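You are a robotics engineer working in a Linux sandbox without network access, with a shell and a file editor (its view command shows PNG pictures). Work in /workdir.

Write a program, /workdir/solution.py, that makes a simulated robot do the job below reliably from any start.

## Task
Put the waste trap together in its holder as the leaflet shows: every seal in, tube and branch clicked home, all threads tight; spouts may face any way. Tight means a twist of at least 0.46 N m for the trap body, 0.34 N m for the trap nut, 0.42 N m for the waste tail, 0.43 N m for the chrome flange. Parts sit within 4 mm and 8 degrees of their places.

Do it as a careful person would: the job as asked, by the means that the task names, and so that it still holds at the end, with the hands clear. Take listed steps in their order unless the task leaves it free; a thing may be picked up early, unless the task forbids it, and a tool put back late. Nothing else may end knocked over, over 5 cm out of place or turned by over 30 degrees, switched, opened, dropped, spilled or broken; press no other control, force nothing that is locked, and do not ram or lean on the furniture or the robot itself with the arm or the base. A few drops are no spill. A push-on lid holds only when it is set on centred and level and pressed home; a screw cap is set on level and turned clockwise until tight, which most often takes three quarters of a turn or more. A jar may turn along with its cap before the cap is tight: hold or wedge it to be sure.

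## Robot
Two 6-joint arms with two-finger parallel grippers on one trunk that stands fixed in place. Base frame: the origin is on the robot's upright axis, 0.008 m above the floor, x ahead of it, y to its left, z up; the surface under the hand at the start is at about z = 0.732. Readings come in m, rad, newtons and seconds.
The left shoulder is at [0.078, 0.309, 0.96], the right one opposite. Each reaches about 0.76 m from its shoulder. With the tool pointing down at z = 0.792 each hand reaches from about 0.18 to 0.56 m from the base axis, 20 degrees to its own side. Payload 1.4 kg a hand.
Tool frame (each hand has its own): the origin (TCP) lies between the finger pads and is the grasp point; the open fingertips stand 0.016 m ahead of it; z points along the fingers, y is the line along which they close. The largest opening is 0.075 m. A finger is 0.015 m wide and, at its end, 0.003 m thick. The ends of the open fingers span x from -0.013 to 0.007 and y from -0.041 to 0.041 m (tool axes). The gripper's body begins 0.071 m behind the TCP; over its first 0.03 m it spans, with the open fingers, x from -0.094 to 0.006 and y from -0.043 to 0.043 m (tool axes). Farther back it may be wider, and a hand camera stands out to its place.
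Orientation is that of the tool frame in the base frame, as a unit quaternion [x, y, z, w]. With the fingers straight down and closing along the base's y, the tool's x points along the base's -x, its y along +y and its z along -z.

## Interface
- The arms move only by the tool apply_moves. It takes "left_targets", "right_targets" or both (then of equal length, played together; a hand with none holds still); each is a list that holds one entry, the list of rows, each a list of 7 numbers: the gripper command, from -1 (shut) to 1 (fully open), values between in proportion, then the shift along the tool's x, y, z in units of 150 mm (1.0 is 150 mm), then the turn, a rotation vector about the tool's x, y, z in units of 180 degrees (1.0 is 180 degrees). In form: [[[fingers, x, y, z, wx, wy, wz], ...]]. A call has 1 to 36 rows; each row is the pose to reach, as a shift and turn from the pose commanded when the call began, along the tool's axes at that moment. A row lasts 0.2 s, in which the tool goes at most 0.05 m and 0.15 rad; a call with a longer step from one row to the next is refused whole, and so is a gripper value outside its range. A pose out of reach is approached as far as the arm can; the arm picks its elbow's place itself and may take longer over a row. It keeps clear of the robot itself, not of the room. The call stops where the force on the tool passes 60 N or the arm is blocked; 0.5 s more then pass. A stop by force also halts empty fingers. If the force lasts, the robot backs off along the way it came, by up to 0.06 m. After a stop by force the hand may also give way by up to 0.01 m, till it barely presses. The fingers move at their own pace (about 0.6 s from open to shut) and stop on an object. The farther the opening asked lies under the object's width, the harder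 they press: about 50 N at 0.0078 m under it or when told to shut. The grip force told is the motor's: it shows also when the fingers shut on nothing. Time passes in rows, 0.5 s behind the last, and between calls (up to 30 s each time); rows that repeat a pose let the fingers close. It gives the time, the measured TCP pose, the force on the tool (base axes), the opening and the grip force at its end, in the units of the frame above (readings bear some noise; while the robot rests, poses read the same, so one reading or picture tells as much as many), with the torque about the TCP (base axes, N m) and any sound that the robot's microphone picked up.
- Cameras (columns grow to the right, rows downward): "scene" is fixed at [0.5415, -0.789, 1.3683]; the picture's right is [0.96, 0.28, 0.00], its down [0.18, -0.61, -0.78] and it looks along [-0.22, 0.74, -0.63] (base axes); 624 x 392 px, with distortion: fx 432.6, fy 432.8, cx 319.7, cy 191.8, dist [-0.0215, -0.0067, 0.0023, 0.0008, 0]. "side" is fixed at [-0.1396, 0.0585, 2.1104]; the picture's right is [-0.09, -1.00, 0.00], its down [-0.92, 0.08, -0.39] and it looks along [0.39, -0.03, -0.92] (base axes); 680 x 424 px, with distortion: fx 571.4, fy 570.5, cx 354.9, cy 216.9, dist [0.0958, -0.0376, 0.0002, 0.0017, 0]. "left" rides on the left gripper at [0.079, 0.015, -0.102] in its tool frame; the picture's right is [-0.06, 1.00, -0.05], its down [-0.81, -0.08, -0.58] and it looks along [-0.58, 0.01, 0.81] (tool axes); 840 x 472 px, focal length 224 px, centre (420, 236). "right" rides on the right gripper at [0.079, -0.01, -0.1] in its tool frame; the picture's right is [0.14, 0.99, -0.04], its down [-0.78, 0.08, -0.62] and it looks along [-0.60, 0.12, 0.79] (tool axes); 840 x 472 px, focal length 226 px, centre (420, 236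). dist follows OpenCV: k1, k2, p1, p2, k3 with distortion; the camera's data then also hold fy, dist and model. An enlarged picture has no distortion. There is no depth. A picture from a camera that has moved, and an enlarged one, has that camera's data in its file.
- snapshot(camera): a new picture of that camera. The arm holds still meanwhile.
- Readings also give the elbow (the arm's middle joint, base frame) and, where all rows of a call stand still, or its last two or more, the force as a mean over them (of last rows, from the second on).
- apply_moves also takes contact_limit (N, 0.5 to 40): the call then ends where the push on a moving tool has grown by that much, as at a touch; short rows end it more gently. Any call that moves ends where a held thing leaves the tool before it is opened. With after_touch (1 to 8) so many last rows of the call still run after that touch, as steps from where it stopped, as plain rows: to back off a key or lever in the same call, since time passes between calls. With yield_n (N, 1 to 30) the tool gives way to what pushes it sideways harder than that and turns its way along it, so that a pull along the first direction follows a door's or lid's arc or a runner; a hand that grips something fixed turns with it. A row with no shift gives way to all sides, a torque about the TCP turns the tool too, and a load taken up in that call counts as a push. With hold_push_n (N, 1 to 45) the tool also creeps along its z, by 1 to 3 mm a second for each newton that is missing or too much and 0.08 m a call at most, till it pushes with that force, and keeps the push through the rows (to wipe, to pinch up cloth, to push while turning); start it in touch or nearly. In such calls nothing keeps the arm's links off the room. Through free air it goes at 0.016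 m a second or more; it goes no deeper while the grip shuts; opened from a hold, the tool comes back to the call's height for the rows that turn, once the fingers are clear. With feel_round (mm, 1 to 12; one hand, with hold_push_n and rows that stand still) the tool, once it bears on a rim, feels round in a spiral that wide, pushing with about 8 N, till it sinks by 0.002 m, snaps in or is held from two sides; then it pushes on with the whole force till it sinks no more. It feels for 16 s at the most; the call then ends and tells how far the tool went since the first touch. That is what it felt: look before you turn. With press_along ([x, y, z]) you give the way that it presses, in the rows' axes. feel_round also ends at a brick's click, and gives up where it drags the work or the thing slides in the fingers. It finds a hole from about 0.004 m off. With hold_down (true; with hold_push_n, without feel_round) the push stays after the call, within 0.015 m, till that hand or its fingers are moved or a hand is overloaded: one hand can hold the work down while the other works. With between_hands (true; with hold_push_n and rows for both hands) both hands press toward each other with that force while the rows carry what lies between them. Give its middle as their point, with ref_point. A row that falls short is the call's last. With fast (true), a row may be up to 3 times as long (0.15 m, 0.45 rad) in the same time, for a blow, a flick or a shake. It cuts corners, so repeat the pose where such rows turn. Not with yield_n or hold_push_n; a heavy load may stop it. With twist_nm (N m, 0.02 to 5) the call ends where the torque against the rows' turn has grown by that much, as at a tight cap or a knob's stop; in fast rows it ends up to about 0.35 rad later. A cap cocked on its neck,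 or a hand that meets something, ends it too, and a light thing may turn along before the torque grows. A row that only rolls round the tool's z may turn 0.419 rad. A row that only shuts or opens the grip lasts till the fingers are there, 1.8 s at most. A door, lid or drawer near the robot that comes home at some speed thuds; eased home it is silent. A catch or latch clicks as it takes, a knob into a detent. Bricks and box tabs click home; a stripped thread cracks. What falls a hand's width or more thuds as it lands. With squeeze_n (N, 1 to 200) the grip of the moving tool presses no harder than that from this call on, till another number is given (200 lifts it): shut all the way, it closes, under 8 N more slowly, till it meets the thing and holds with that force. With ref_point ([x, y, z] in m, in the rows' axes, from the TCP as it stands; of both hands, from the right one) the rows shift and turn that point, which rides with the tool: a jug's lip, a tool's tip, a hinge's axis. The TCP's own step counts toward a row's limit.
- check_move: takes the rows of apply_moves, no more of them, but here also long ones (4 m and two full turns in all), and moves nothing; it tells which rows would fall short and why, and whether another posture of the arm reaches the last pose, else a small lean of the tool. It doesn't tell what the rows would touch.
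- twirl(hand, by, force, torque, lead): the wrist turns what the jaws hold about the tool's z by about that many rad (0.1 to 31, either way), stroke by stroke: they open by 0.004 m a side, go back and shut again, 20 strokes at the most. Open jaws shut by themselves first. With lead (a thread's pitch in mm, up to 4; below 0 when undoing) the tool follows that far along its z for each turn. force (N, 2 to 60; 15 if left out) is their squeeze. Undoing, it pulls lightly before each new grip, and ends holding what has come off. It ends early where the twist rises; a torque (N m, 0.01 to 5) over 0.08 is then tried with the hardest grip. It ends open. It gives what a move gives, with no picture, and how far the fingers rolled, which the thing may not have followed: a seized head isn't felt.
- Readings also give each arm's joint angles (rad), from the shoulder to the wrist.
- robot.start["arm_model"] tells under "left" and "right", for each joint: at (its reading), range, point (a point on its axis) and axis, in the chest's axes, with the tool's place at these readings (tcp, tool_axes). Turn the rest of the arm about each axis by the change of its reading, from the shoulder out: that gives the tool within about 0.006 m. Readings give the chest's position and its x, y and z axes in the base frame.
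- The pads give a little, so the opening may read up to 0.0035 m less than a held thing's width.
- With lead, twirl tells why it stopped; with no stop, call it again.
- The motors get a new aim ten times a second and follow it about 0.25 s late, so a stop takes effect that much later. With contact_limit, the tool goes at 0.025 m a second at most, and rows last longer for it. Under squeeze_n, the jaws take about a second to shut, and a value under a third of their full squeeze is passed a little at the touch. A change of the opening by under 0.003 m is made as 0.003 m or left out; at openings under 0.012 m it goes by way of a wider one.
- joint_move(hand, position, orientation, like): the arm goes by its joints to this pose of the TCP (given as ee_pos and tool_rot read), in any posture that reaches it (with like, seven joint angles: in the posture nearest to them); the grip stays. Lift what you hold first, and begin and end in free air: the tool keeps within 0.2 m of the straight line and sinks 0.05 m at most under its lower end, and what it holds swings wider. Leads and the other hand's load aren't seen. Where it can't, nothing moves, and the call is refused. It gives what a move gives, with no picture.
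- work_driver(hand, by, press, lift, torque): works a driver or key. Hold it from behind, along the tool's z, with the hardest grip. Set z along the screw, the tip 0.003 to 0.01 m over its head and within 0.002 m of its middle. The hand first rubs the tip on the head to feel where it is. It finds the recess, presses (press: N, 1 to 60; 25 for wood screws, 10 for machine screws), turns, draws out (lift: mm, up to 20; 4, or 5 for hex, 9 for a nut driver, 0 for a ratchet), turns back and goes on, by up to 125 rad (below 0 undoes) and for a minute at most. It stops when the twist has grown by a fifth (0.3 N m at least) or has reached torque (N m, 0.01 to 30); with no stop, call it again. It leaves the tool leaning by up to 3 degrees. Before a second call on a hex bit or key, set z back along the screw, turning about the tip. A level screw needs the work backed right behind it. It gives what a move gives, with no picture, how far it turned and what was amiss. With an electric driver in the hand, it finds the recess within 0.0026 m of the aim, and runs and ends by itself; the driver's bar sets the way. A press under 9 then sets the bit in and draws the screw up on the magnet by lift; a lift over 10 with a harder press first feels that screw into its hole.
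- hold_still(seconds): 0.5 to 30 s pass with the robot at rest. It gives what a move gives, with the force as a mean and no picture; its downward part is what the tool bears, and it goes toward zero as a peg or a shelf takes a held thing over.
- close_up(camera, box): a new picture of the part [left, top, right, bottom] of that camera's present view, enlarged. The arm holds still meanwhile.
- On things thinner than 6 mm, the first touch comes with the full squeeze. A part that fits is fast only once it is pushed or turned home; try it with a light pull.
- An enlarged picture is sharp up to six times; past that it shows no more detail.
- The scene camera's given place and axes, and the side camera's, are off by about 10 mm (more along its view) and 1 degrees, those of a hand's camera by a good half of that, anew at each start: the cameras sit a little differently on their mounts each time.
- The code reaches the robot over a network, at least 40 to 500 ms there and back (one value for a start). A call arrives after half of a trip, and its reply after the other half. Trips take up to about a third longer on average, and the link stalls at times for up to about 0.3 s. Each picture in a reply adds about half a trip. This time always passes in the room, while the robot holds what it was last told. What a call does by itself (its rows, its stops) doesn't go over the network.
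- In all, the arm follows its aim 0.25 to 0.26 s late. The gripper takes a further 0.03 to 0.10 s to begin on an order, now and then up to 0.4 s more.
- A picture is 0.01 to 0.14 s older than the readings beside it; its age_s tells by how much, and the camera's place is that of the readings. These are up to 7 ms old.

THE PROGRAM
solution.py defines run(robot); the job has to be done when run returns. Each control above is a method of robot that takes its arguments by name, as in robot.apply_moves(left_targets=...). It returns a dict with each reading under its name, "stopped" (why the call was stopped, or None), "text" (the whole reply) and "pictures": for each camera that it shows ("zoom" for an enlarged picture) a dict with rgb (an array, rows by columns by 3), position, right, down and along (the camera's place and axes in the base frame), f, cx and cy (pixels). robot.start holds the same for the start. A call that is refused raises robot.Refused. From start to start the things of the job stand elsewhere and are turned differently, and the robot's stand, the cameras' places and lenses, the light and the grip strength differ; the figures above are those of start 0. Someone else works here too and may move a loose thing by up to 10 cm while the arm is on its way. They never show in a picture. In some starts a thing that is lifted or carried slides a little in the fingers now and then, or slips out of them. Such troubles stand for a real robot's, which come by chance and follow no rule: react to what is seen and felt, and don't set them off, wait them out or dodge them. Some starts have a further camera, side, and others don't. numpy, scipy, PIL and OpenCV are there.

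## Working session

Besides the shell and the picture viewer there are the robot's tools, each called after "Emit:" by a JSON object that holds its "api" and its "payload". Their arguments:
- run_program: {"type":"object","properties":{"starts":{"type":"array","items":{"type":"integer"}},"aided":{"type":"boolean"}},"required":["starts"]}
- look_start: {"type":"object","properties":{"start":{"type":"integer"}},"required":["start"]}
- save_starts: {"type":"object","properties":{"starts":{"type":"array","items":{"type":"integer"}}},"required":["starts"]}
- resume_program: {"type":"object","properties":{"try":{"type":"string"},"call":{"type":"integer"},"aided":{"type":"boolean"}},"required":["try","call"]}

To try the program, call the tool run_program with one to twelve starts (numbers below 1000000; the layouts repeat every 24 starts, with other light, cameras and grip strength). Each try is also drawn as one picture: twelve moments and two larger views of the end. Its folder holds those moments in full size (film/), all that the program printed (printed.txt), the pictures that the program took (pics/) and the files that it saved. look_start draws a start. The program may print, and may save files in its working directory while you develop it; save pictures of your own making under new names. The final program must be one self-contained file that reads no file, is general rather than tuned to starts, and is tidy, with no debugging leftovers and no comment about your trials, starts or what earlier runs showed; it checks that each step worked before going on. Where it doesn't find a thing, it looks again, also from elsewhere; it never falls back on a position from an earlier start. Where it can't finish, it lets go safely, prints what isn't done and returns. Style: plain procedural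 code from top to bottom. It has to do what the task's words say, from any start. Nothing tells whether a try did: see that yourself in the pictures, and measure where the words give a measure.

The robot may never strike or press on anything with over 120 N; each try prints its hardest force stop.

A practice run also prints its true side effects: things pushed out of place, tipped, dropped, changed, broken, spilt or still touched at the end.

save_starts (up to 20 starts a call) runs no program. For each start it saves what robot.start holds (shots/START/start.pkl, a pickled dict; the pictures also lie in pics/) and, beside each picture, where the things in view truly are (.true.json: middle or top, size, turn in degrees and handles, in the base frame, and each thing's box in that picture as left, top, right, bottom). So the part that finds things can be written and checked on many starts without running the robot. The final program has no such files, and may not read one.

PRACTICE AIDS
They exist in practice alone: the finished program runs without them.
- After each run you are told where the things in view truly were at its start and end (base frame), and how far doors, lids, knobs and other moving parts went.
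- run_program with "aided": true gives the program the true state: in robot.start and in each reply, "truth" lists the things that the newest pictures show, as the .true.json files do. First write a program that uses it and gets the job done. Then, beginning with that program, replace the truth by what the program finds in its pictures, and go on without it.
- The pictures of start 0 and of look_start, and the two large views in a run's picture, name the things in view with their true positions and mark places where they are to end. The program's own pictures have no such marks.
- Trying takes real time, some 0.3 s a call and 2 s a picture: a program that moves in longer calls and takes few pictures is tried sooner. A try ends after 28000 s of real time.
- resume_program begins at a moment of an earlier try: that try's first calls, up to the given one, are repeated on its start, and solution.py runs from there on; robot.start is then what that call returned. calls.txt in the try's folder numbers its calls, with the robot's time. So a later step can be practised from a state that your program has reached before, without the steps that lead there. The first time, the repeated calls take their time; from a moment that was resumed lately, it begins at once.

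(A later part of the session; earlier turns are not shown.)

```bash
cd /workdir && cat src/h_plan.py src/i_survey.py
```

```text
# ---------------------------------------------------------------- keeping clear of things

# Spheres (x, y, z, radius) in mm along the tool's axes; a finger's y counts from its pad.
FINGER_SPHERES = np.array([(x, radius - 0.3, z, radius) for z, radius, xs in [
    (14.5, 1.5, (5, 0, -5)), (8, 2.5, (4.5, -4, -11)), (0, 3.5, (3.5, -7, -17)), (-12, 5, (2.5, -12, -26)),
    (-28, 9, (0, -19, -38)), (-48, 13, (-3, -28, -53)), (-70, 15, (-5, -40, -72))] for x in xs]) * MM
HAND_SPHERES = np.array([(-19, 20, -90, 30), (-19, -20, -90, 30), (-69, 20, -90, 30), (-69, -20, -90, 30), (-44, 0, -125, 46),
                         (-44, 0, -166, 48), (20, 0, -120, 24), (50, 0, -114, 22)]) * MM


def load_spheres(load):
    name, (first, second) = load["name"], across_axes(load["axis"])
    angles, size = np.arange(10)[:, None] * np.pi / 5, min(6 * MM, height_of(name) / 2)
    rim = (radius_of(name) - size) * (np.cos(angles) * first + np.sin(angles) * second)
    spheres = [np.c_[load["foot"] + rim + height * load["axis"], np.full(10, size)] for height in (size, height_of(name) - size)]
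    return np.vstack(spheres + [np.r_[foot + axis * (length - radius / 2), 1.2 * radius] for foot, axis, radius, length in cylinders_of(load)[1:]])


def box_distance(points, half):
    outside = np.abs(points) - half
    return np.linalg.norm(np.maximum(outside, 0), axis=-1) + np.minimum(outside.max(-1), 0)


def room_distance(points, ignore):
    """Distance from the parts, their bars, the holder, the leaflet, what stands beside the board, and the robot's trunk."""
    board, along = world["board"], world["board"]["axes"][:, 1]
    shapes = [shape for part in world["parts"].values() for shape in cylinders_of(part)[part["name"] in ignore:]]
    for ring_place in world["bars"]:
        half = radius_of(ring_place["name"]) + 5 * MM
        shapes.append((ring_place["foot"] - 6 * MM * UP - half * along, along, 7.5 * MM, 2 * half))
    local = (points - board["centre"]) @ board["axes"]
    far, aside, high = local[..., 0], np.abs(local[..., 1]), local[..., 2]
    nearest = np.minimum.reduce([
        box_distance(local - [0.0425, 0, 0], [0.05, 0.05, 0.016]),
        np.maximum.reduce([0.47 * (high + 0.011) - 0.88 * (far - 0.194), aside - 0.25, high - 0.27]),
        np.maximum.reduce([0.8 * high - 0.6 * (far - 0.21), 0.2 - far, high - 0.27]),
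        np.maximum.reduce([0.85 * (high - 0.015) - 0.53 * (aside - 0.405), 0.405 - aside, -0.12 - far, high - 0.2]),
        box_distance(points - [0, 0, 0.82], [0.172, 0.47, 0.043])])
    for shape in shapes:
        nearest = np.minimum(nearest, cylinder_distance(points, *shape))
    return nearest


def clearance(hand, q, gap, load=None, ignore=(), landing=False):
    """How near the arm at joint angles q, and what it holds, come to anything.

    In a landing the fingers and their load may come right down to the board.
    """
    position, axes, joints = arm_at(hand, q)
    finger = FINGER_SPHERES + [0, gap / 2, 0, 0]
    low = np.vstack([finger, finger * [1, -1, 1, 1]] + ([load_spheres(load)] if load else []))
    lens, frame = world[hand]["mount"]
    camera = [np.r_[lens + world[hand]["fit"][6:9] * MM - behind * frame[:, 2], 18 * MM] for behind in (7 * MM, 26 * MM)]
    local = np.vstack([low, HAND_SPHERES, *camera])
    forearm = np.array([[0, 0, 1, 0], [0, 0.25, 0.75, 0], [0, 0.5, 0.5, 0]]) @ joints
    centres = np.concatenate([position[..., None, :] + local[:, :3] @ np.swapaxes(axes, -1, -2), forearm], -2)
    radii = np.r_[local[:, 3], 0.05, 0.045, 0.045]
    over_board = centres[..., 2] - board_height() - radii
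    if landing:
        leeway = np.where(np.arange(len(low)) < 2 * len(finger), 1 * MM, 6 * MM)
        over_board[..., :len(low)] = 5 * (over_board[..., :len(low)] + leeway)
    return np.minimum(room_distance(centres, ignore) - radii, over_board).min(-1)


def free_path(hand, goal, gap):
    """Waypoints to true joint angles that keep clear of everything."""
    start, state, rng = true_joints(hand), world[hand], np.random.default_rng(0)

    def free(q):
        return clearance(hand, q, max(gap, state["gap"]), state["load"])

    def raised(q, count):
        position, axes, _ = arm_at(hand, q)
        shifts = rng.uniform(0.01, 0.2, (count, 1)) * UP - rng.uniform(-0.02, 0.16, (count, 1)) * heading(q[0])
        return joints_for(hand, position + shifts, np.broadcast_to(axes, (count, 3, 3)))

    def costs(vias):
        corners = np.concatenate([np.broadcast_to(start, vias[:, :1].shape), vias, np.broadcast_to(goal, vias[:, :1].shape)], 1)
        path = np.concatenate([np.linspace(corners[:, i], corners[:, i + 1], 10 + 8 * (i == 1), axis=1) for i in range(3)], 1)
        places = arm_at(hand, path)[0]
        wanted = np.minimum.reduce([np.full(path.shape[:2], 0.025)] + [
            min(free(end), 0.025) - 0.002 + 0.25 * np.linalg.norm(places - arm_at(hand, end)[0], axis=-1) for end in (start, goal)])
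        lacking = np.maximum(wanted - free(path), 0).max(1)
        astray = np.maximum(beyond_board(places) + 0.04, 0).mean(1) * (state["load"] is not None)
        return lacking, 200 * lacking + np.linalg.norm(np.diff(places, axis=1), axis=-1).sum(1) + 10 * astray

    vias = np.linspace(start, goal, 4)[None, 1:3]
    if costs(vias)[0][0] > 0:
        middle = raised((start + goal) / 2, 30)
        vias = np.concatenate([vias, np.stack([middle, (middle + 3 * goal) / 4], 1), np.stack([raised(start, 70), raised(goal, 70)], 1)])
        vias = np.clip(vias, JOINT_LOW + 0.08, JOINT_HIGH - 0.08)
        vias = vias[[costs(vias)[1].argmin()]]
    return [*vias[0], goal]


def travel(hand, goal, gap=None, rest=0):
    gap = world[hand]["gap"] if gap is None else gap
    for _ in range(3):
        if world[hand]["stopped"]:
            renew_command(hand)
        if go(hand, free_path(hand, goal, gap), gap=gap, rest=rest):
            rise(hand, 0.04)
        elif np.abs(world[hand]["aim"] - read_joints(hand)).max() < 4 * DEG:
            return
        world[hand]["stopped"] = True
    raise RuntimeError(f"something is in the {hand} arm's way")


def park(hand):
    if np.abs(true_joints(hand) - park_joints(hand)).max() > 0.15:
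        travel(hand, park_joints(hand))


def nearest_hand(spot):
    return HANDS[int(spot[1] < 0)]


def take_turn(hand):
    """Only one arm is over the board at a time."""
    park(HANDS[hand == "left"])


# ---------------------------------------------------------------- choosing grasps and viewpoints

# Where a part is held: height of the fingertips over its foot, and its width there. Rubber seals are held by the wall.
GRIPS = {name: (height * MM, width * MM) for name, (height, width) in {
    "black cup seal": (-1.2, 3.3), "trap body": (53.5, 41.3), "dip tube": (48, 32), "red pipe seal": (-1.2, 3),
    "yellow slip ring": (-4.5, 40), "trap nut": (6, 50.8), "hose branch": (42.5, 41.4), "blue washer": (-5, 51),
    "waste tail": (23, 38.8), "overflow collar": (4, 51), "orange sink seal": (-0.5, 6.5), "chrome flange": (15, 58),
    "basin stopper": (16, 15)}.items()}
RUBBER = ("black cup seal", "red pipe seal", "orange sink seal")
EITHER_WAY_UP = (*RINGS, "overflow collar")
LEANS = np.r_[-175:50:5, 50:60:2, 60:181:5]  # finest where the arm is at the end of its reach


def opening_for(name):
    return min(FULL_GAP, GRIPS[name][1] + (11 if name in RUBBER else 15 if name == "dip tube" else 22) * MM)


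def as_held(name, lean, side=0):
    """A part in the tool's frame when the fingers lean by that much against its axis; a seal stands out to one side."""
    axis = np.array([-np.sin(lean), 0, -np.cos(lean)])
    height = GRIPS[name][0] + 6.6 * MM * abs(np.sin(lean)) + 8 * MM * np.cos(lean)
    aside = side * (radius_of(name) - GRIPS[name][1] / 2)
    return dict(solid(name, PINCH - height * axis + [0, aside, 0], axis), lean=lean, side=side)


def ways_to_hold(name, leans):
    return [as_held(name, lean * DEG, side) for lean in leans for side in ((-1, 1) if name in RUBBER else (0,))]


def tips_under(load):
    """How far the fingertips reach below a held part's foot."""
    return ((load["foot"] - FINGER_OUTLINE[3:5]) @ load["axis"]).max()


def tilted_to(axis):
    """The shortest turn from upright to the axis."""
    return turn(unit(np.cross(UP, axis) + [1e-9, 0, 0]) * np.arccos(np.clip(axis[2], -1, 1)))


def joints_holding(hand, load, foot, spin, axis=UP):
    """Joint angles that bring a held part to a place; spin is the tool's azimuth about the part's axis."""
    across = unit(np.array([0, 1, 0]) - load["axis"][1] * load["axis"])
    axes = tilted_to(axis) @ turn(np.multiply.outer(spin, UP)) @ np.array([np.cross(across, load["axis"]), across, load["axis"]])
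    position = foot - axes @ load["foot"]
    return joints_for(hand, position, np.broadcast_to(axes, (*position.shape, 3)))


def strain(hand, q, gap, load=None, ignore=()):
    """A cost for joint angles: high near obstacles and joint limits, infinite where the arm cannot be."""
    room = np.minimum(joint_room(q), joint_room(q - world[hand]["fit"][:6] * DEG))
    cost, possible = np.full(room.shape, np.inf), room > 0.03
    if possible.any():
        free, (_, _, bend, _, yaw, roll) = clearance(hand, q[possible], gap, load, ignore, landing=True), q[possible].T
        cost[possible] = (np.where(free > -2 * MM, 4 * np.exp(-np.maximum(free, -0.01) / (3.5 * MM)), np.inf)
                          + 2 * np.exp(-room[possible] / 0.1) + 3 * np.maximum(1.25 - bend, 0) ** 2 + 0.3 * yaw ** 2 + 0.1 * roll ** 2)
    return cost


SPINS = np.arange(-180, 180, 8) * DEG


def best_spin(hand, load, pose, rise, ignore=(), carried=False):
    """Cost and spin of the best way to hold a part in a pose and at some height above that."""
    support = board_height() + (0 if is_lying(pose) else max(tips_under(load) + 3 * MM, 0))
    sunk = max(support - box_around(pose, 0)[:, 2].min(), -6 * MM * is_lying(pose))
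    feet = pose["foot"] + (sunk + np.array([0, 0.5, 1])[:, None, None] * rise) * UP
    q = joints_holding(hand, load, feet, SPINS, pose["axis"])
    cost = strain(hand, q, opening_for(load["name"]), load if carried else None, (load["name"], *ignore)).max(0)
    return cost.min(), SPINS[cost.argmin()]


def hover_height(part):
    """How far over its grasp the hand first looks at a part."""
    top = box_around(part, 0)[:, 2].max()
    return 0.03 + max(0.0, top - (part["foot"] + GRIPS[part["name"]][0] * part["axis"])[2])


def over_trap(part):
    return np.linalg.norm((middle_of(part) - world["parts"]["trap cup"]["foot"])[:2]) < 0.035


def best_grasp(hand, load, part):
    """The best way to get a part as it lies into this hold: cost, the pose that it is taken to have, and spin."""
    poses = [(0.0, part)]
    if is_lying(part):
        gripped = part["foot"] + ((PINCH - load["foot"]) @ load["axis"]) * part["axis"]
        poses += [((angle / 3) ** 2, moved(part, 0, angle * DEG * UP, gripped)) for angle in (-10, -5, 5, 10)]
        if part["name"] in EITHER_WAY_UP:
            poses += [(cost, turned_over(pose)) for cost, pose in poses]
    elif 0 < part["axis"][2] < np.cos(3 * DEG):
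        poses.append((np.arccos(part["axis"][2]) / (10 * DEG), moved(part, 0, -turn_vector(tilted_to(part["axis"])))))
    options = []
    missed = sum(2 * np.exp(-((load["lean"] - lean) / 0.2) ** 2) for *hold, lean in world["missed"] if hold == [hand, load["side"]])
    for extra, pose in poses:
        cost, spin = best_spin(hand, load, pose, hover_height(pose), world["fitted"] if over_trap(pose) else ())
        options.append((cost + extra + missed, pose, spin))
    return min(options, key=lambda option: option[0])


def viewpoints(hand, spot, lowest, seed=0):
    """Free joint angles at which a hand, at least so high over a spot, has that in view, and its lines of sight to it."""
    rng = np.random.default_rng(seed)
    axes = tool_axes(rng.uniform(-np.pi, np.pi, 9000), rng.uniform(-30, 40, 9000) * DEG)
    position = spot + rng.uniform([-0.2, -0.2, lowest], [0.15, 0.2, lowest + 0.09], (9000, 3))
    place, frame = world[hand]["mount"]
    sight = spot - position - axes @ place
    seen = np.einsum("ni,nij->nj", unit(sight), axes @ frame)
    q = joints_for(hand, position, axes)
    usable = (joint_room(q) > 0.12) & (np.abs(seen[:, 0]) < 0.45) & (seen[:, 1] < -0.15) & (seen[:, 1] > -0.5) & (seen[:, 2] > 0)
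    usable[usable] = clearance(hand, q[usable], world[hand]["gap"]) > 0.02
    return q[usable], sight[usable]


def view_from_above(hand, spot, taken=()):
    """Take a wide picture of a spot from a steep and near viewpoint that differs from those of the views taken."""
    q, sight = viewpoints(hand, spot, 0.11, len(taken))
    worth = -unit(sight)[:, 2] - 2 * np.linalg.norm(sight, axis=1)
    for view in taken:
        worth -= 0.6 * np.exp(-(np.linalg.norm(unit(sight) - unit(spot - view["place"]), axis=1) / 0.45) ** 2)
    if not len(q):
        return []
    take_turn(hand)
    travel(hand, q[worth.argmax()], rest=2)
    return [look(hand)]


# ---------------------------------------------------------------- the survey

def survey():
    """Look over the board with both hands, calibrate the arms from these pictures, and find the parts."""
    views = []
    for hand in HANDS:
        go(hand, [park_joints(hand)], gap=0.05)
    for hand in HANDS:
        mounted = False
        for pose in SURVEY_POSES:
            go(hand, [survey_joints(hand, pose)], rest=2)
            views.append(look(hand))
            if not mounted:
                fingers = finger_edges(hand, true_joints(hand), 0.085)[0]
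                mounted = calibrate_mount(look(hand, np.r_[fingers, fingers + 0.02 * true_pose(hand)[1][:, 2]]))
        go(hand, [park_joints(hand)])
    calibrate([locate_camera(view) for view in views])
    find_board(views)
    find_parts(views)
    board = world["board"]
    for hand in HANDS:
        for far in (0.11, -0.09):
            spot, taken = board["centre"] + board["axes"] @ [far, 0.32 * SIDE[hand], 0], []
            for _ in range(2):
                taken += view_from_above(hand, spot, taken)
            views += taken
    calibrate(views)
    find_board(views)
    find_parts(views)
    return views


def find_again(name, views, area):
    """Find a part that has been moved or has fallen, whichever way up it is now."""
    others = [part for other, part in world["parts"].items() if other != name]
    feet = [(name, board_height() + raised) for raised in ((0, BAR_HEIGHT) if name in RINGS else (0,))]
    guesses = standing_guesses(feet, views, area)
    if name not in EITHER_WAY_UP:
        guesses += [dict(guess, score=0.9 * guess["score"]) for guess in standing_guesses(feet, views, area, flipped=True)]
    if name not in RINGS or all(guess["score"] < 0.3 for guess in guesses):
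        guesses += [dict(guess, score=0.9 * guess["score"]) for guess in lying_guesses(name, views, area, others)]
    log('  guesses', [(r1(g['foot'], 1e3, 0), r1(g['axis']), round(float(g['score']), 2)) for g in sorted(guesses, key=lambda g: -g['score'])[:4]])
    return [with_spout(part, views) for part in share_out(guesses, others) if part["score"] > 0.2]


def check_trap(name):
    """Look with one hand, then with the other, whether a part is on the trap."""
    for hand in HANDS:
        (cost, spin), load = min(((fitting_spin(hand, load), load) for load in ways_to_hold(name, range(20, 61, 10))),
                                 key=lambda option: option[0][0] + option[1]["lean"])
        if cost < np.inf:
            take_turn(hand)
            travel(hand, joints_holding(hand, load, rim_for(name) + 0.04 * UP, spin), FULL_GAP, rest=1)
            if is_on_trap(hand, name):
                return True
            del world["parts"][name]
    return False


def search(name):
    """Look for a part, first round its last known place, then all over the board."""
    board, last = world["board"], world["parts"].pop(name, None)
    spots = [board["centre"] + board["axes"] @ [far, aside, 0] for aside in (-0.3, -0.15, 0.15, 0.3) for far in (-0.08, 0.09)]
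    if last and name in SEATS and over_trap(last) and check_trap(name):
        return
    if last:
        spots = [np.r_[last["foot"][:2], board_height()], *sorted(spots, key=lambda spot: np.linalg.norm(spot - last["foot"]))]
    for spot in spots:
        hand, views = nearest_hand(spot), []
        for _ in range(3):
            views += view_from_above(hand, spot, views)
        dbg_views(views)
        for part in find_again(name, views, np.array([spot[:2] - 0.15, spot[:2] + 0.15])) if views else []:
            world["parts"][name] = part
            world["missing"].discard(name)
            return
    raise RuntimeError(f"the {name} is nowhere to be seen")
```

```bash
cd /workdir && cat src/j_work.py dev/dbg.py dev/e12.py dev/e14.py dev/lg.sh dev/ld.py
```

```text
# ---------------------------------------------------------------- picking up and putting down

def nearby(part):
    return [other for name, other in world["parts"].items()
            if name != part["name"] and np.linalg.norm(other["foot"] - part["foot"]) < 0.13]


def held_part(hand):
    position, axes = true_pose(hand)
    return moved(world[hand]["load"], position, turn_vector(axes), np.zeros(3))


def as_load(hand, part):
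    position, axes = true_pose(hand)
    return moved(part, -position, turn_vector(axes.T), position)


def grips(hand, name):
    """Whether the fingers stand as far apart as the part is wide."""
    width = GRIPS[name][1]
    return max(width - 5 * MM, 1 * MM) < reading(hand, "finger_gap") < width + 2.5 * MM


def check_hold(hand):
    load = world[hand]["load"]
    if load and world[hand]["gap"] == 0 and not grips(hand, load["name"]):
        if world["reply"]["stopped"] or reading(hand, "finger_gap") < 1.2 * MM:
            world["missing"].add(load["name"])
            let_go(hand, held_part(hand))
            raise RuntimeError(f"the {load['name']} slipped out of the fingers")


def shown_in(view, points, others):
    """Which points are in the picture and hidden neither by the hand nor by the other parts."""
    sight = points + np.arange(1, 90, 1.5)[:, None, None] * MM * unit(view["place"] - points)
    shown = in_picture(view, points) & ~behind_hand(view, points)
    for other in others:
        shown &= ~inside_part(other, sight).any(0)
    return shown


def colour_share(part, view, others=()):
    """The share of a part, as far as it is not hidden, that shows its colour in a view."""
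    points = points_within(part)
    points = points[shown_in(view, points, others)]
    return float(np.mean(colour_match(part["name"], [view], points) > 0.03)) if len(points) > 8 else 0.0


def ring_outline(part, view, others):
    """Points on a ring's outline in a view, and their directions; the edges' normals point away from the ring."""
    corners, (first, second) = section(part["name"]), across_axes(part["axis"])
    angles = np.arange(60)[:, None] * np.pi / 30
    out = np.cos(angles) * first + np.sin(angles) * second
    points, directions = part["foot"] + corners[:, :1, None] * out + corners[:, 1:, None] * part["axis"], np.cross(part["axis"], out)
    across = (project(view, points) * edge_normals(view, points.mean(0), directions)).sum(-1)
    points = np.r_[points[across.argmax(0), range(60)], points[across.argmin(0), range(60)]]
    shown = shown_in(view, points, [part, *others])
    return points[shown], np.r_[directions, -directions][shown]


def colour_steps(view, pixels, normals, reach):
    """For each point, how many pixels along its normal the ring's colour ends, and how clearly."""
    width = 8
    steps = np.arange(-np.ceil(2 * reach) - width, np.ceil(2 * reach) + width) / 2 + 0.25
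    match = cv2.remap(view["match"], np.float32(pixels[:, None] + steps[:, None] * normals[:, None]), None, cv2.INTER_LINEAR)
    means = np.lib.stride_tricks.sliding_window_view(match, width, axis=1).mean(-1)
    clear, places = np.maximum(means[:, :-width] - means[:, width:], 0), steps[width - 1:-width] + 0.25
    best = (clear * np.exp(-0.4 * (places / reach) ** 2)).argmax(1)
    return places[best], clear[range(len(best)), best] ** 2


def locate_ring(guesses, view, others):
    """Fit a ring to the outline of its colour, starting from each guess. Returns the best fit and the share of its outline found."""
    colours, found = cv2.GaussianBlur(view["rgb"], (0, 0), 0.8), []
    odds = (likeness(guesses[0]["name"], colours) / (likeness("paper", colours) + likeness("board", colours) + 0.11)) ** 2
    view["match"] = odds / (odds + 1)
    for part in guesses:
        for reaches in ((4, 2.5), (2.5, 1.5), (1, 0.6)):
            outline = ring_outline(part, view, others)
            part = moved(part, *fit_edges([(view, *outline)], middle_of(part), 4 * MM, 10 * DEG, reaches, colour_steps)[:2])
        (part,), edges = refine([part], [view], others, 1 * MM, 2 * DEG, reaches=(0.7, 0.5, 0.4))
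        share = fit_edges([(view, *ring_outline(part, view, others))], middle_of(part), 1e-6, 1e-6, [0.7], colour_steps)[2]
        share *= len(outline[0]) / (len(outline[0]) + 15)
        found.append((share * (edges + 0.2), part, share))
    return max(found, key=lambda result: result[0])[1:]


def scattered(part, shift=3 * MM):
    """A part as it is, and a little shifted and tilted in many ways."""
    return [part] + [moved(part, shift * way, 8 * DEG * tilt) for way, tilt in np.random.default_rng(0).normal(size=(15, 2, 3))]


def see_part(hand, name):
    """Measure a loose part from near by."""
    part, others = world["parts"][name], nearby(world["parts"][name])
    view, share = look(hand, box_around(part, 0.016)), 0.0
    if not (name in RINGS and over_trap(part)):
        (part,), share = measure([part], view, others, 0.014, 0.014, 4 * DEG)
        (part,), share = refine([part], [view], others, tilt_spread=4 * DEG)
    if name in RINGS and share < 0.55:
        part, share = max((part, share), locate_ring(scattered(part), view, others), key=lambda result: result[1])
    if share < 0.3 or (share < 0.65 and colour_share(part, view, others) < 0.5):
        world["missing"].add(name)
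        raise RuntimeError(f"the {name} is not where it was")
    world["parts"][name] = part
    return part


def step_at_top(tube, view):
    """From 0 to 1, how dark a line runs between the tube's end face and its flank, as at a step but not at a chamfer."""
    top, axis = top_of(tube), tube["axis"]
    sideways = unit(np.cross(axis, view["place"] - top))
    angles = np.arange(-66, 66, 1)[:, None, None] * DEG
    radii, depths = (np.interp(np.arange(33), [0, 8, 24, 32], knots)[:, None] * MM for knots in ([14.2, 15.1, 16, 16], [0, 0, 1.2, 3]))
    points = top + radii * (np.cos(angles) * np.cross(sideways, axis) + np.sin(angles) * sideways) - depths * axis
    shades = cv2.remap(np.float32(view["rgb"]).mean(-1), np.float32(project(view, points)), None, cv2.INTER_LINEAR)
    shades = shades.reshape(11, 12, 33).mean(1)
    brim = np.minimum(np.maximum.accumulate(shades, 1), np.maximum.accumulate(shades[:, ::-1], 1)[:, ::-1])
    return (brim - shades).max(1).mean() / (np.ptp(shades, axis=1).mean() + 10)


def orient_tube():
    """Look at the dip tube's ends from near by; the end with the step is its foot."""
    tube, steps = world["parts"]["dip tube"], [0.25, 0.25]
    for end in range(2):
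        options = [(3.5, None, None)]
        for hand in HANDS:
            q, sight = viewpoints(hand, top_of(tube), 0.03)
            slant = np.arccos(-unit(sight) @ tube["axis"]) / DEG
            options += zip(((slant - 53) / 10) ** 2 + 200 * (np.linalg.norm(sight, axis=1) - 0.14) ** 2 + 3 * unit(sight)[:, 2], [hand] * len(q), q)
        _, hand, q = min(options, key=lambda option: option[0])
        if hand:
            take_turn(hand)
            travel(hand, q, rest=2)
            tube = see_part(hand, "dip tube")
            view = look(hand, box_around(tube, 6 * MM)[8:])
            seen = measure([tube], view, nearby(tube), 3 * MM, 3 * MM, 4 * DEG)[0]
            steps[end] = step_at_top(refine(seen, [view], nearby(tube), tilt_spread=4 * DEG)[0][0], view)
        tube = world["parts"]["dip tube"] = turned_over(tube)
    log('#%d ENDS' % DBG['n'], r1(steps, 1, 2))
    if steps[0] > steps[1]:
        world["parts"]["dip tube"] = turned_over(tube)


def see_load(hand, view, others=()):
    """Measure where the held part sits in the fingers."""
    held = held_part(hand)
    if held["name"] in RINGS:
        held, share = locate_ring(scattered(held), view, others)
    else:
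        (slid,), slid_share = measure([held], view, others, tilt_spread=4 * DEG)
        (held,), share = refine([held], [view], others, tilt_spread=4 * DEG)
        held, share = (slid, slid_share) if slid_share > share + 0.05 else (held, share)
    if held["name"] == "basin stopper":  # the grip squashes it, so its size does not tell how far off it is
        sight = unit(middle_of(held) - view["place"])
        held = moved(held, ((middle_of(held_part(hand)) - middle_of(held)) @ sight) * sight)
    if share > 0.25:
        world[hand]["load"] = as_load(hand, held)


def pick(hand, load):
    """Take a loose part into the given hold, and lift it unless it is already started on the trap."""
    name = load["name"]
    take_turn(hand)
    for looked in range(4):
        cost, pose, spin = best_grasp(hand, load, world["parts"][name])
        if cost == np.inf:
            raise RuntimeError(f"the {name} cannot be gripped as planned")
        hover = joints_holding(hand, load, pose["foot"] + hover_height(pose) * UP, spin, pose["axis"])
        if looked == 3 or (looked and is_at(hand, hover, 16, 16) and np.abs(hover - true_joints(hand))[4:].max() < 18 * DEG):
            break
        travel(hand, hover, opening_for(name), rest=1)
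        see_part(hand, name)
    off_bar = name in RINGS and (pose["foot"][2] < board_height() + BAR_HEIGHT / 2 or over_trap(pose))
    lowest = 2.5 * MM * (name not in RINGS) if is_lying(pose) else max(tips_under(load) - 0.5 * MM, 0) * off_bar
    path = [joints_holding(hand, load, pose["foot"] + (lowest + height) * UP, spin, pose["axis"])
            for height in (hover_height(pose) - 0.015, 0.008, 0.004, 0.002, 0)]
    go(hand, path[:-1], speed=0.4)
    settle(hand, path[-1], 1.8, 0.8 if name in RUBBER else 1.5, 6)
    if is_at(hand, path[-1], 4, 2 if name in RINGS else 3.5):
        command(hand, [], grip=0)
    if world[hand]["gap"] or not grips(hand, name):
        world["missed"].append((hand, load["side"], load["lean"]))
        rise(hand, 0.03, grip=opening_for(name))
        raise RuntimeError(f"the grasp missed the {name}")
    axes = true_pose(hand)[1]
    world[hand]["load"] = dict(load, spout=world["parts"].pop(name)["spout"] @ axes,
                               foot=load["foot"] + (miss(hand, path[-1]) - lowest * UP) @ axes * [1, 0, 1])
    if not is_started(pose):
        go(hand, [path[1], hover], speed=0.5)
        see_load(hand, look(hand, box_around(held_part(hand), 0.012)))


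def let_go(hand, part):
    world[hand]["load"], world["parts"][part["name"]] = None, part
    rise(hand, hover_height(part), grip=opening_for(part["name"]))


def free_spots(hand, name):
    """Places on the board with room for a part, the handiest first."""
    board = world["board"]
    spots = board["centre"] + np.reshape(np.mgrid[-0.13:0.11:0.02, -0.32:0.33:0.02, 0:1].T, (-1, 3)) @ board["axes"].T
    room = room_distance(spots + 0.01 * UP, [name]) - (SPOUTS[name][2] if name in SPOUTS else radius_of(name))
    worth = np.minimum(room, 0.035) - 0.5 * np.maximum(beyond_board(spots) + 0.09, 0)
    for user in (hand, nearest_hand(world["parts"]["trap cup"]["foot"])):
        worth -= 0.8 * (np.linalg.norm((spots - shoulder(user))[:, :2], axis=1) - 0.45) ** 2
    chosen = []
    for index in np.argsort(-worth):
        if room[index] > 0.008 and all(np.linalg.norm(spots[index] - spot) > 0.035 for spot in chosen):
            chosen.append(spots[index])
    return chosen[:10]


def best_place(hand, load):
    """Cost, pose and spin of the best way to stand a held part on the board, or else to lay it with its top toward the arm."""
    name, options = load["name"], [(np.inf, None, 0.0)]
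    spots = free_spots(hand, name)
    for lying, angle in [(False, 0)] + [(True, angle) for angle in (0, 40, -40, 80, -80, 130, -130, 180)]:
        extra = 8 * lying + abs(angle) / 15
        for rank, spot in enumerate(spots if min(option[0] for option in options) > extra else []):
            axis = turn(angle * DEG * UP) @ unit((shoulder(hand) - spot) * [1, 1, 0]) if lying else UP
            pose = solid(name, spot + lying * (radius_of(name) * UP - height_of(name) / 2 * axis), axis)
            cost, spin = best_spin(hand, load, pose, 0.03, carried=True)
            options.append((cost + extra + 0.05 * rank, pose, spin))
    return min(options, key=lambda option: option[0])


def put_down(hand):
    """Stand the held part on a free spot of the board, or lay it there."""
    cost, pose, spin = best_place(hand, world[hand]["load"])
    if cost == np.inf:
        raise RuntimeError(f"there is no place to put the {world[hand]['load']['name']} down")

    def at(height):
        return joints_holding(hand, world[hand]["load"], pose["foot"] + height * MM * UP, spin, pose["axis"])

    travel(hand, at(30))
    see_load(hand, look(hand, box_around(held_part(hand), 0.012)))
    for height in range(8, -21, -4):
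        go(hand, [at(height + 3), at(height + 1), at(height)], speed=0.3)
        if (held_part(hand)["foot"] - pose["foot"])[2] > (height + 4) * MM and reading(hand, "ft_force")[2] > 1:
            break
    go(hand, [true_joints(hand)])
    part = held_part(hand)
    let_go(hand, dict(pose, foot=part["foot"], spout=part["spout"]))


def plan_relay(part):
    """The cheapest way to bring a part to a handier place, standing if that can be: cost, hand and hold."""
    loads, best = ways_to_hold(part["name"], LEANS), (np.inf, None, None)
    if part["name"] == "dip tube" and part["axis"][2] < 0.7:
        loads += [moved(load, 0.035 * load["axis"]) for load in loads if abs(load["lean"]) > 80 * DEG]
    grasps = [(best_grasp(hand, load, part)[0] + 2 * max(abs(load["lean"]) / DEG - 45, 0) / 45, hand, load) for hand in HANDS for load in loads]
    for cost, hand, load in sorted(grasps, key=lambda grasp: grasp[0]):
        if cost < best[0]:
            best = min(best, (cost + best_place(hand, load)[0], hand, load), key=lambda option: option[0])
    return best


def fetch(name):
    """Take a part into a hold in which it can be fitted, if need be by way of a handier place. Returns the hand."""
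    for _ in range(5):
        cost, hand, load = plan_fitting(world["parts"][name])
        direct = cost < 4.5 or is_started(world["parts"][name])
        if not direct:
            relay = plan_relay(world["parts"][name])
            direct = cost < relay[0] + 2
            cost, hand, load = (cost, hand, load) if direct else relay
        if cost == np.inf:
            raise RuntimeError(f"the {name} is out of reach")
        pick(hand, load)
        if direct and not (name in RUBBER and tips_under(world[hand]["load"]) > 5 * MM):
            return hand
        put_down(hand)
    raise RuntimeError(f"the {name} did not come into a useful hold")


import pickle, time, os
np.set_printoptions(precision=4, suppress=True, linewidth=170)
DBG = dict(n=0, truth={}, log=None, img=0)
def log(*a):
    if DBG['log'] is None: DBG['log'] = open('log.txt', 'w')
    print(*a, file=DBG['log'], flush=True)
def truth_of(reply): return {t['name']: t for t in reply.get('truth', [])}
def r1(v, k=1, d=1): return np.round(np.asarray(v) * k, d).tolist()
def rep(hand, tag=''):
    r = world['reply']; q = read_joints(hand); p = true_pose(hand)[0]
    if 'trap cup' in world.get('parts', {}): p = p - world['parts']['trap cup']['foot']
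    log('#%d' % DBG['n'], tag, hand[0], 'p', r1(p, 1e3), 'a-q', r1(world[hand]['aim'] - q, 1 / DEG), 'F', r[hand + '_ft_force'], 'Tz', r[hand + '_ft_torque'][2], 'g', r1(r[hand + '_finger_gap'], 1e3), r[hand + '_gripper_force'], r.get('sound') or r.get('sounds') or '', (r['stopped'] or '')[:90])
def slim(): return {k: v for k, v in world.items() if k not in ('robot', 'reply', 'filled', 'within')}
def pack(v, q=None):
    v = {k: x for k, x in v.items() if k not in ('tensor', 'maps', 'cache', 'match')}
    v['rgb'] = cv2.imencode('.png', v['rgb'])[1] if q is None else cv2.imencode('.jpg', v['rgb'], [cv2.IMWRITE_JPEG_QUALITY, q, cv2.IMWRITE_JPEG_SAMPLING_FACTOR, cv2.IMWRITE_JPEG_SAMPLING_FACTOR_444])[1]
    return v
def checkpoint(tag):
    pickle.dump((DBG['n'], slim()), open('ck%d.pkl' % DBG['n'], 'wb')); log('CHECKPOINT', DBG['n'], tag)
def restore(robot, path):
    DBG['n'], w = pickle.load(open(path, 'rb')); world.clear(); world.update(w); world.update(robot=robot, reply=robot.start); world.setdefault('missing', set()); world.setdefault('missed', []); world.setdefault('unseen', 0)
_call = call
def call(control, **a):
    DBG['calls'] = DBG.get('calls', 0) + 1; assert DBG['calls'] < DBG.get('max', 400)
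    r = _call(control, **a); DBG['n'] += 1; DBG['truth'].update(truth_of(r))
    for l in r.get('text', '').split('\n'):
        if control not in ('close_up', 'snapshot') and l and not l.startswith(('left', 'right', 'chest', 'time_s', 'stops so far')): log('#%d TEXT' % DBG['n'], l[:DBG.get('w', 90)])
    return r
_measure = measure
def measure(parts, view, others=(), *a, **k):
    out, share = _measure(parts, view, others, *a, **k); os.makedirs('m', exist_ok=True); DBG['img'] += 1
    pickle.dump(dict(view=pack(view, 93), before=parts, after=out, others=others, share=share, truth=dict(DBG['truth']), args=(a, k)), open('m/%03d_%d.pkl' % (DBG['n'], DBG['img']), 'wb'))
    if DBG.get('verbose', 1): log('  measure', DBG['n'], parts[-1]['name'], 'moved', r1(middle_of(out[-1]) - middle_of(parts[-1]), 1e3), 'tilt', r1(out[-1]['axis'][:2], 1 / DEG), 'share %.2f' % share)
    return out, share
def rel(name):
    T = DBG['truth']
    if name not in T or name not in SEATS or 'trap cup' not in T or SEATS[name][0] not in T: return ''
    base = SEATS[name][0]
    return 'T %s t%s ct%s' % (r1(tpos(name)[0] - tpos(base)[0] - height_of(base) / MM * UP, 1, 0), T[name]['tilt'], T[base]['tilt'])
_settle = settle
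def settle(hand, q, *a, **k):
    n = DBG['n']; F = turn(-q[0] * UP); e0 = miss(hand, q); r = _settle(hand, q, *a, **k); log('  settle', DBG['n'] - n, r1(F @ e0, -1e3), r1(F @ miss(hand, q), -1e3)); return r
def sounds():
    return [l[:120] for l in world['reply']['text'].split('\n') if not l.startswith(('left', 'right', 'chest', 'time_s', 'stopped'))] or ''
def dbg_look(hand, name, tag):
    rep(hand, tag); part = held_part(hand) if world[hand]['load'] else seated(name); measure([part], look_at_joint(hand, part), upper_stack(), 2 * MM, 2 * MM); log('   ', rel(name), 'cup tilt', DBG['truth']['trap cup']['tilt'])
_see_joint = see_joint
def see_joint(hand):
    _see_joint(hand); n = world[hand]['load']['name']; h = held_part(hand); o = h['foot'] + MOUTHS.get(n, 0) * h['axis'] - rim_for(n)
    log('#%d joint' % DBG['n'], r1(o, 1e3), round(askew(h) / DEG), 'F', r1(reading(hand, 'ft_force'), 1, 0), 'ax', r1(stack_axis()[:2], 1 / DEG), rel(n))
_locate_ring = locate_ring
def locate_ring(guesses, view, others, *a, **k):
    part = guesses[0]; out, share = _locate_ring(guesses, view, others, *a, **k); os.makedirs('m', exist_ok=True); DBG['img'] += 1
    pickle.dump(dict(view=pack(view, 93), before=[part], after=[out], others=others, share=share, truth=dict(DBG['truth']), ring=rim_for(part['name'])), open('m/%03d_%d.pkl' % (DBG['n'], DBG['img']), 'wb'))
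    return out, share
def yaws(): return 'yaws %s' % [DBG['truth'].get(n, {}).get('yaw') for n in ('trap cup', 'hose branch') if n in world['fitted']]
_pick = pick
def pick(hand, load):
    log('#%d PICK' % DBG['n'], load['name'], hand, 'lean %d' % round(load['lean'] / DEG), load['side'], 't %d' % world['reply']['time_s']); _pick(hand, load); l = world[hand]['load']
    log('#%d picked' % DBG['n'], 'gap', r1(reading(hand, 'finger_gap'), 1e3), 'off', r1(middle_of(l) - middle_of(load), 1e3), r1(l['axis'] - load['axis'], 1 / DEG))
def tpos(name):
    T = DBG['truth']; t = T[name]; c = np.array(t['centre'], float)
    if name in SPOUTS: c = c - heading(t['yaw'] * DEG) * (t['size'][0] - t['size'][1]) / 2
    return (c - height_of(name) / 2 * UP - T['trap cup']['centre'] + 0.026 * UP) / MM, t['tilt']
_print = print
def print(*a, **k):
    if 'file' in k: _print(*a, **k)
    else: log('#%d ERR' % DBG['n'], *a)
_fit = fit
def fit(name):
    try: _fit(name)
    finally: log('RESULT', name, rel(name), 'seat', SEATS[name][1], 't %d' % world['reply']['time_s'], time.strftime('%H:%M:%S'))
    checkpoint(name)
def dbg_joint(hand):
    keep = dict(world['parts']), world[hand]['load']; log('   (dbg)'); see_joint(hand); world['parts'], world[hand]['load'] = keep
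def dbg_views(views):
    pickle.dump(([pack(v, 93) for v in views], slim(), dict(DBG['truth'])), open('views%d.pkl' % DBG['n'], 'wb'))
def begin(robot):
    s = int(os.getcwd().split('start')[-1]); wake(robot); DBG['truth'].update(truth_of(robot.start)); f = '/workdir/dev/sv/%d.pkl' % s
    if os.path.exists(f):
        w = pickle.load(open(f, 'rb'))[1]; world.update({k: w[k] for k in ('board', 'parts', 'bars')})
        for h in HANDS: world[h]['fit'] = w[h]['fit']; go(h, [park_joints(h)], gap=.05)
    else:
        survey(); pickle.dump((0, slim()), open('sv.pkl', 'wb'))
    log('BEGIN', time.strftime('%H:%M:%S')); return s
if 'run' in globals():
    _run = run
    def run(robot):
        import traceback
        try: _run(robot)
        except Exception: log('CRASH', traceback.format_exc()); _print('CRASH')
        log('FINAL', {n.split()[0 if n in RINGS else -1]: rel(n) for n in SEATS if n in world['fitted']})
_survey = survey
def survey():
    s = int(os.getcwd().split('start')[-1]); f = '/workdir/dev/sv/%d.pkl' % s
    DBG.update(max=1100, verbose=0, w=200); DBG['truth'].update(truth_of(world['reply']))
    if os.path.exists(f):
        w = pickle.load(open(f, 'rb'))[1]; world.update({k: w[k] for k in ('board', 'parts', 'bars')})
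        for h in HANDS: world[h]['fit'] = w[h]['fit']; go(h, [park_joints(h)], gap=.05)
    else:
        views = _survey(); pickle.dump((0, slim()), open('sv.pkl', 'wb')); dbg_views(views)
        T = DBG['truth']; log('SURVEY', {n: (round(float(np.linalg.norm((middle_of(p) - T[n]['centre'])[:2])) * 1e3), round(float(p['score']), 2)) for n, p in world['parts'].items() if n in T}, 'lacking', [n for n in SECTIONS if n not in world['parts']])
    log('BEGIN', time.strftime('%H:%M:%S')); checkpoint('survey')
def run(robot):
    import traceback
    try:
        restore(robot, '/workdir/runs/033_start17/ck141.pkl'); DBG.update(max=120, verbose=0, w=300); hand, name = 'right', 'dip tube'
        world['heard'] = ''; del world['parts'][name]; world[hand].update(load=as_held(name, 30 * DEG), gap=0); renew_command(hand); renew_command('left')
        q0 = true_joints(hand); out = heading(q0[0]); F = turn(-q0[0] * UP)
        def show(tag, aim=None):
            q = read_joints(hand); aim = world[hand]['aim'] if aim is None else aim
            log(tag, 'F', r1(F @ reading(hand, 'ft_force')), 'Ty', r1(F @ reading(hand, 'ft_torque'), 1, 2)[1], 'lead', r1((aim - q)[1:4], 1, 3), 'moved', r1((q - r0)[1:4], 1, 3), 'tcp %.3f' % np.linalg.norm(arm_at(hand, aim)[0] - arm_at(hand, q)[0]), rel(name))
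        r0 = read_joints(hand)
        for ahead in (0, 0.12, 0.2):
            for push in (12, 24, 32, 38, 42, 46, 50, 54, 58, 62):
                aim = r0 + push * (jacobian(hand, q0).T @ (ahead * out - UP)) / JOINT_STIFFNESS
                stop = command(hand, [aim], rest=1); show('ff %.2f %d' % (ahead, push), aim)
                if stop: break
            if stop: renew_command(hand)
            command(hand, [r0])
        for pre, back in ((0, 0.0), (0, 0.8), (28, 0.8)):
            command(hand, [r0 + pre * (jacobian(hand, q0).T @ -UP) / JOINT_STIFFNESS])
            for k in range(2):
                frame = arm_at(hand, world[hand]['aim'])[1]
                call('apply_moves', right_targets=[[[-1, 0, 0, 0, 0, 0, 0]] * 20], hold_push_n=45, press_along=(unit(-UP - back * out) @ frame).tolist(), hold_down=True)
                show('hold pre %d back %.1f' % (pre, back))
            renew_command(hand); command(hand, [r0]); show('rest')
    except Exception: log('CRASH', traceback.format_exc())
#!/bin/sh
# lg.sh run [pattern]
grep -v -e '  settle' -e '(dbg)' -e CHECK -e '^$' -e '^\[.stops' /workdir/runs/$1/log.txt | sed -e 's/\.0\b//g' -e 's/, / /g' -e 's/cup tilt/ct/' -e "s/\['stops so far: [0-9]*'\]//" -e 's/ a-q \[[^]]*\]//' | grep -E "${2:-.}" | cut -c1-${3:-130}
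import glob,pickle,sys,os
for _f in sorted(glob.glob('/workdir/src/[a-y]_*.py')): exec(compile(open(_f).read(),_f,'exec'))
np.set_printoptions(precision=3,suppress=True,linewidth=200)
def load(run,name='data.pkl'):
    d=pickle.load(open(f'/workdir/runs/{run}/{name}','rb')); world.clear(); world.update(d['world']); return d
def mont(out,ims,cols,sc=1,labels=None):
    ims=[cv2.resize(i,None,fx=sc,fy=sc,interpolation=cv2.INTER_AREA) for i in ims]
    H=max(i.shape[0] for i in ims);W=max(i.shape[1] for i in ims)
    g=np.zeros((-(-len(ims)//cols)*H,cols*W,3),np.uint8)
    for k,i in enumerate(ims):
        y,x=k//cols*H,k%cols*W; g[y:y+i.shape[0],x:x+i.shape[1]]=i
        cv2.putText(g,str(labels[k] if labels else k),(x+3,y+14),0,.45,(255,0,255),1)
    cv2.imwrite(out,g[:,:,::-1])
def draw(view,parts,others=(),im=None,col=(255,0,0),rad=1):
    im=view['rgb'].copy() if im is None else im
    P,_=group_edges(parts,view,others)
    for u in project(view,P): cv2.circle(im,(int(round(u[0]*16)),int(round(u[1]*16))),rad*16 if rad else 6,col,-1,cv2.LINE_AA,4)
    return im
def tsolid(t):
    c=np.array([*t['centre'][:2],t['foot_top_z'][0]])
    if t['name'] in('trap body','hose branch','overflow collar'): c=c-heading(t['yaw']*DEG)*(t['size'][0]-t['size'][1])/2
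    return solid(t['name'],c)
def unpack(v):
    if v['rgb'].ndim<3: v['rgb']=cv2.imdecode(v['rgb'],1)
    return v
sys.path.insert(0,'/workdir/dev'); import truth as TR, time
def survey_data(s):
    d=load(f'008_start{s}'); f=pickle.load(open(f'/workdir/runs/008_start{s}/fit.pkl','rb'))
    for h in HANDS: world[h]['fit']=f[h]
    T=TR.truth(s); T.update(d['truth'])
    return [locate_camera(unpack(v)) for v in d['views']],T
def rigid(A,B,scale=False):
    a,b=A.mean(0),B.mean(0); U,S,Vt=np.linalg.svd((B-b).T@(A-a)); D=np.eye(len(a)); D[-1,-1]=np.linalg.det(U@Vt); R=U@D@Vt
    k=(S*np.diag(D)).sum()/((A-a)**2).sum() if scale else 1
    return k*R,b-k*R@a
def top_map(views,parts,area=None):
    area=world['board']['area'] if area is None else area; z=board_height()+.014
    w=view_weights(views,area,z)**2; w/=w.sum(0)+1e-6; im=np.uint8(sum(a[...,None]*from_above(v,v['rgb'],area,z) for v,a in zip(views,w)))
    u=lambda p:tuple(int(x) for x in np.round((p[:2]-area[0])/CELL)[::-1])
    for p in parts:
        if abs(p['axis'][2])>.7: cv2.circle(im,u(p['foot']),int(radius_of(p['name'])/CELL)+2,(255,0,255),1)
        else: cv2.line(im,u(p['foot']),u(p['foot']+p['axis']*height_of(p['name'])),(255,0,0),2)
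        if p['spout'].any(): cv2.line(im,u(p['foot']),u(p['foot']+.05*p['spout']),(255,0,0),2)
        if 'bar' in p: cv2.line(im,u(p['foot']-.035*p['bar']),u(p['foot']+.035*p['bar']),(255,0,0),1)
        cv2.putText(im,p['name'].split()[0 if p['name'] in RINGS else -1][:4]+'%.0f'%(100*p.get('score',0)),u(middle_of(p)+[.045,-.035,0]),0,.5,(255,255,0),1)
    return im
def found(s):
    world.clear(); world.update(pickle.load(open(f'/workdir/runs/008_start{s}/world.pkl','rb')))
    world['bars']=[p for p in world['parts'].values() if p['name'] in RINGS]
    for h in HANDS: world[h]['load']=None
```

```bash
cd /workdir && sh dev/lg.sh 036_start19 '.' 150 | awk '/PICK hose/{f=1} f' | head -60
```

```text
#445 PICK hose branch left lean 40 0 t 826
#455 picked gap 39.1 off [0.7 -0 1.6] [1 0.4 -0.9]
#457 joint [-22.8 11.5 10.9] 11 F [-1 0 -0] ax [0.2 0.7] T [-22 18 13] t12 ct0
#463 joint [-8.1 8.4 4.3] 13 F [-2 2 -0] ax [0.2 0.4] T [-9 15 7] t13 ct0
#468 joint [-14.7 10.1 0.4] 13 F [-2 1 1] ax [0.2 0.4] T [-14 18 3] t14 ct0
    press aim -7 at -1.6 aside 25.4 push 0 [0.9 0.1 3.5] T [-26 11 -1] t5 ct0
    press aim -7 at -2.3 aside 25.8 push 1.4 [-1 2 6.5] T [-27 11 -1] t5 ct0
    press aim -7 at -2.3 aside 25.7 push 2.7 [-2.8 1.4 7.3] T [-26 11 -1] t5 ct0
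#479 started? 0 [27.4 -2.2] askew 5 T [-27 11 -1] t5 ct1 T [0 0 -53] t1 ct1
#486 joint [-13.7 10.1 2.4] 13 F [-1 2 -1] ax [0.3 0.4] T [-14 17 5] t13 ct0
#489 joint [-16.4 9.6 0.5] 13 F [2 -1 1] ax [0.3 0.5] T [-17 17 3] t13 ct0
    press aim -7 at -2.4 aside 26.6 push 0 [1.6 -0.2 5.7] T [-27 13 -1] t5 ct0
    press aim -7 at -2.2 aside 27.3 push 1.2 [-2.8 2.5 3.4] T [-27 12 -1] t5 ct0
    press aim -7 at -2.3 aside 26.9 push 2.5 [0.3 -0.2 5.6] T [-27 12 -1] t5 ct0
#500 started? 1 [28 -2.3] askew 5 T [-27 12 -1] t5 ct1 T [0 0 -54] t0 ct1
#503 joint [-15.7 10.7 0.2] 13 F [-1 0 -0] ax [0.3 0.4] T [-15 18 3] t13 ct0
#510 started? 2 [22 -10.2] askew 6 T [-6 3 -12] t6 ct9 T [1 -1 -54] t9 ct9
#517 joint [-21.7 13.1 10] 14 F [-1 0 -1] ax [0.3 0.4] T [-7 12 9] t14 ct8
#520 joint [-19.4 11 0.6] 14 F [3 -1 0] ax [0.3 0.4] T [-5 12 0] t15 ct9
#525 ERR Mishap: the trap does not stand where it did.
#533 PICK hose branch right lean 40 0 t 943
#543 picked gap 39.1 off [2.4 -0.3 0.5] [-0.9 -0.8 0.8]
#545 ERR Mishap: the trap does not stand where it did.
#553 PICK hose branch right lean 40 0 t 975
#560 picked gap 39.8 off [-1.8 0.5 -0.1] [0.1 -1.1 -0]
#562 ERR Mishap: the trap does not stand where it did.
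#571 PICK hose branch right lean 40 0 t 999
#578 picked gap 39.9 off [-1.4 0.9 -0.6] [-0 -1.3 0]
#580 ERR Mishap: the trap does not stand where it did.
#588 PICK hose branch right lean 40 0 t 1022
#596 picked gap 39.8 off [-0.5 0.4 -1] [-0 -1 0.1]
#598 ERR Mishap: the trap does not stand where it did.
#606 PICK hose branch right lean 40 0 t 1046
#613 picked gap 39.8 off [-1 1.6 0.2] [0.1 -1.4 -0.1]
#615 ERR Mishap: the trap does not stand where it did.
#624 PICK hose branch right lean 40 0 t 1070
#631 picked gap 39.5 off [-1.1 -1 -1] [-0.1 -0 0.1]
#633 ERR Mishap: the trap does not stand where it did.
#642 PICK hose branch right lean 40 0 t 1094
#649 picked gap 39.6 off [-0.2 0.5 -0.4] [-0.2 -1 0.1]
#651 ERR Mishap: the trap does not stand where it did.
RESULT hose branch T [-3 -12 28] t12 ct9 seat 16 t 1105 23:24:43
#651 ERR Stopped: the hose branch could not be fitted. Not done: hose branch blue washer waste tail overflow collar orange sink seal chrome flange bas
FINAL {'black': 'T [-1 1 -17] t8 ct8' 'body': 'T [-5 3 -15] t8 ct8' 'tube': 'T [-5 4 -26] t8 ct8' 'red': 'T [0 0 -43] t9 ct8' 'yellow': 'T [0 1 -38] t
```

```bash
cd /workdir && cat dev/raw.py dev/ov.py; ls runs/036_start19 | head -30; sed -n '440,450p' runs/036_start19/calls.txt | cut -c1-250
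```

```text
# raw pictures: raw.py cols scale run:n[,n..] ...
exec(open('/workdir/dev/ld.py').read())
ims=[];lab=[]
for a in sys.argv[3:]:
    run,ns=a.split(':')
    for n in ns.split(','):
        f=sorted(glob.glob(f'/workdir/runs/{run}/m/{int(n):03d}_*.pkl'))[0]
        ims.append(unpack(pickle.load(open(f,'rb'))['view'])['rgb']); lab.append(run+':'+n)
mont('/workdir/dev/a.png',ims,int(sys.argv[1]),float(sys.argv[2]),lab)
# overlays: ov.py cols scale run:n[,n..] ...
exec(open('/workdir/dev/ld.py').read())
ims=[];lab=[]
for a in sys.argv[3:]:
    run,ns=a.split(':'); world.update(pickle.load(open(sorted(glob.glob(f'/workdir/runs/{run}/ck*.pkl'))[0],'rb'))[1])
    for n in ns.split(','):
        im=None; l=run[4:]+':'+n
        for f in sorted(glob.glob(f'/workdir/runs/{run}/m/{int(n):03d}_*.pkl'),key=lambda f:int(f.split('_')[-1][:-4]))[:2]:
            d=pickle.load(open(f,'rb')); v=unpack(d['view']); im=draw(v,d['after'],d['others'],im,col=(255,0,0) if im is None else (0,0,255)); l+=' %.2f'%d['share']
        ims.append(im); lab.append(l)
mont('/workdir/dev/a.png',ims,int(sys.argv[1]),float(sys.argv[2]),lab)
calls.txt
ck165.pkl
ck223.pkl
ck250.pkl
ck328.pkl
ck366.pkl
ck445.pkl
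ck63.pkl
ck90.pkl
film
film.png
log.txt
m
pics
printed.txt
solution.py
sv.pkl
views374.pkl
views63.pkl
440 820.3 s apply_moves
441 821.4 s apply_moves
442 822.6 s apply_moves
443 823.7 s apply_moves
444 824.9 s apply_moves
445 826.8 s apply_moves
446 827.8 s joint_move
447 832.5 s apply_moves
448 833.4 s joint_move
449 837.4 s apply_moves
450 837.6 s close_up
```

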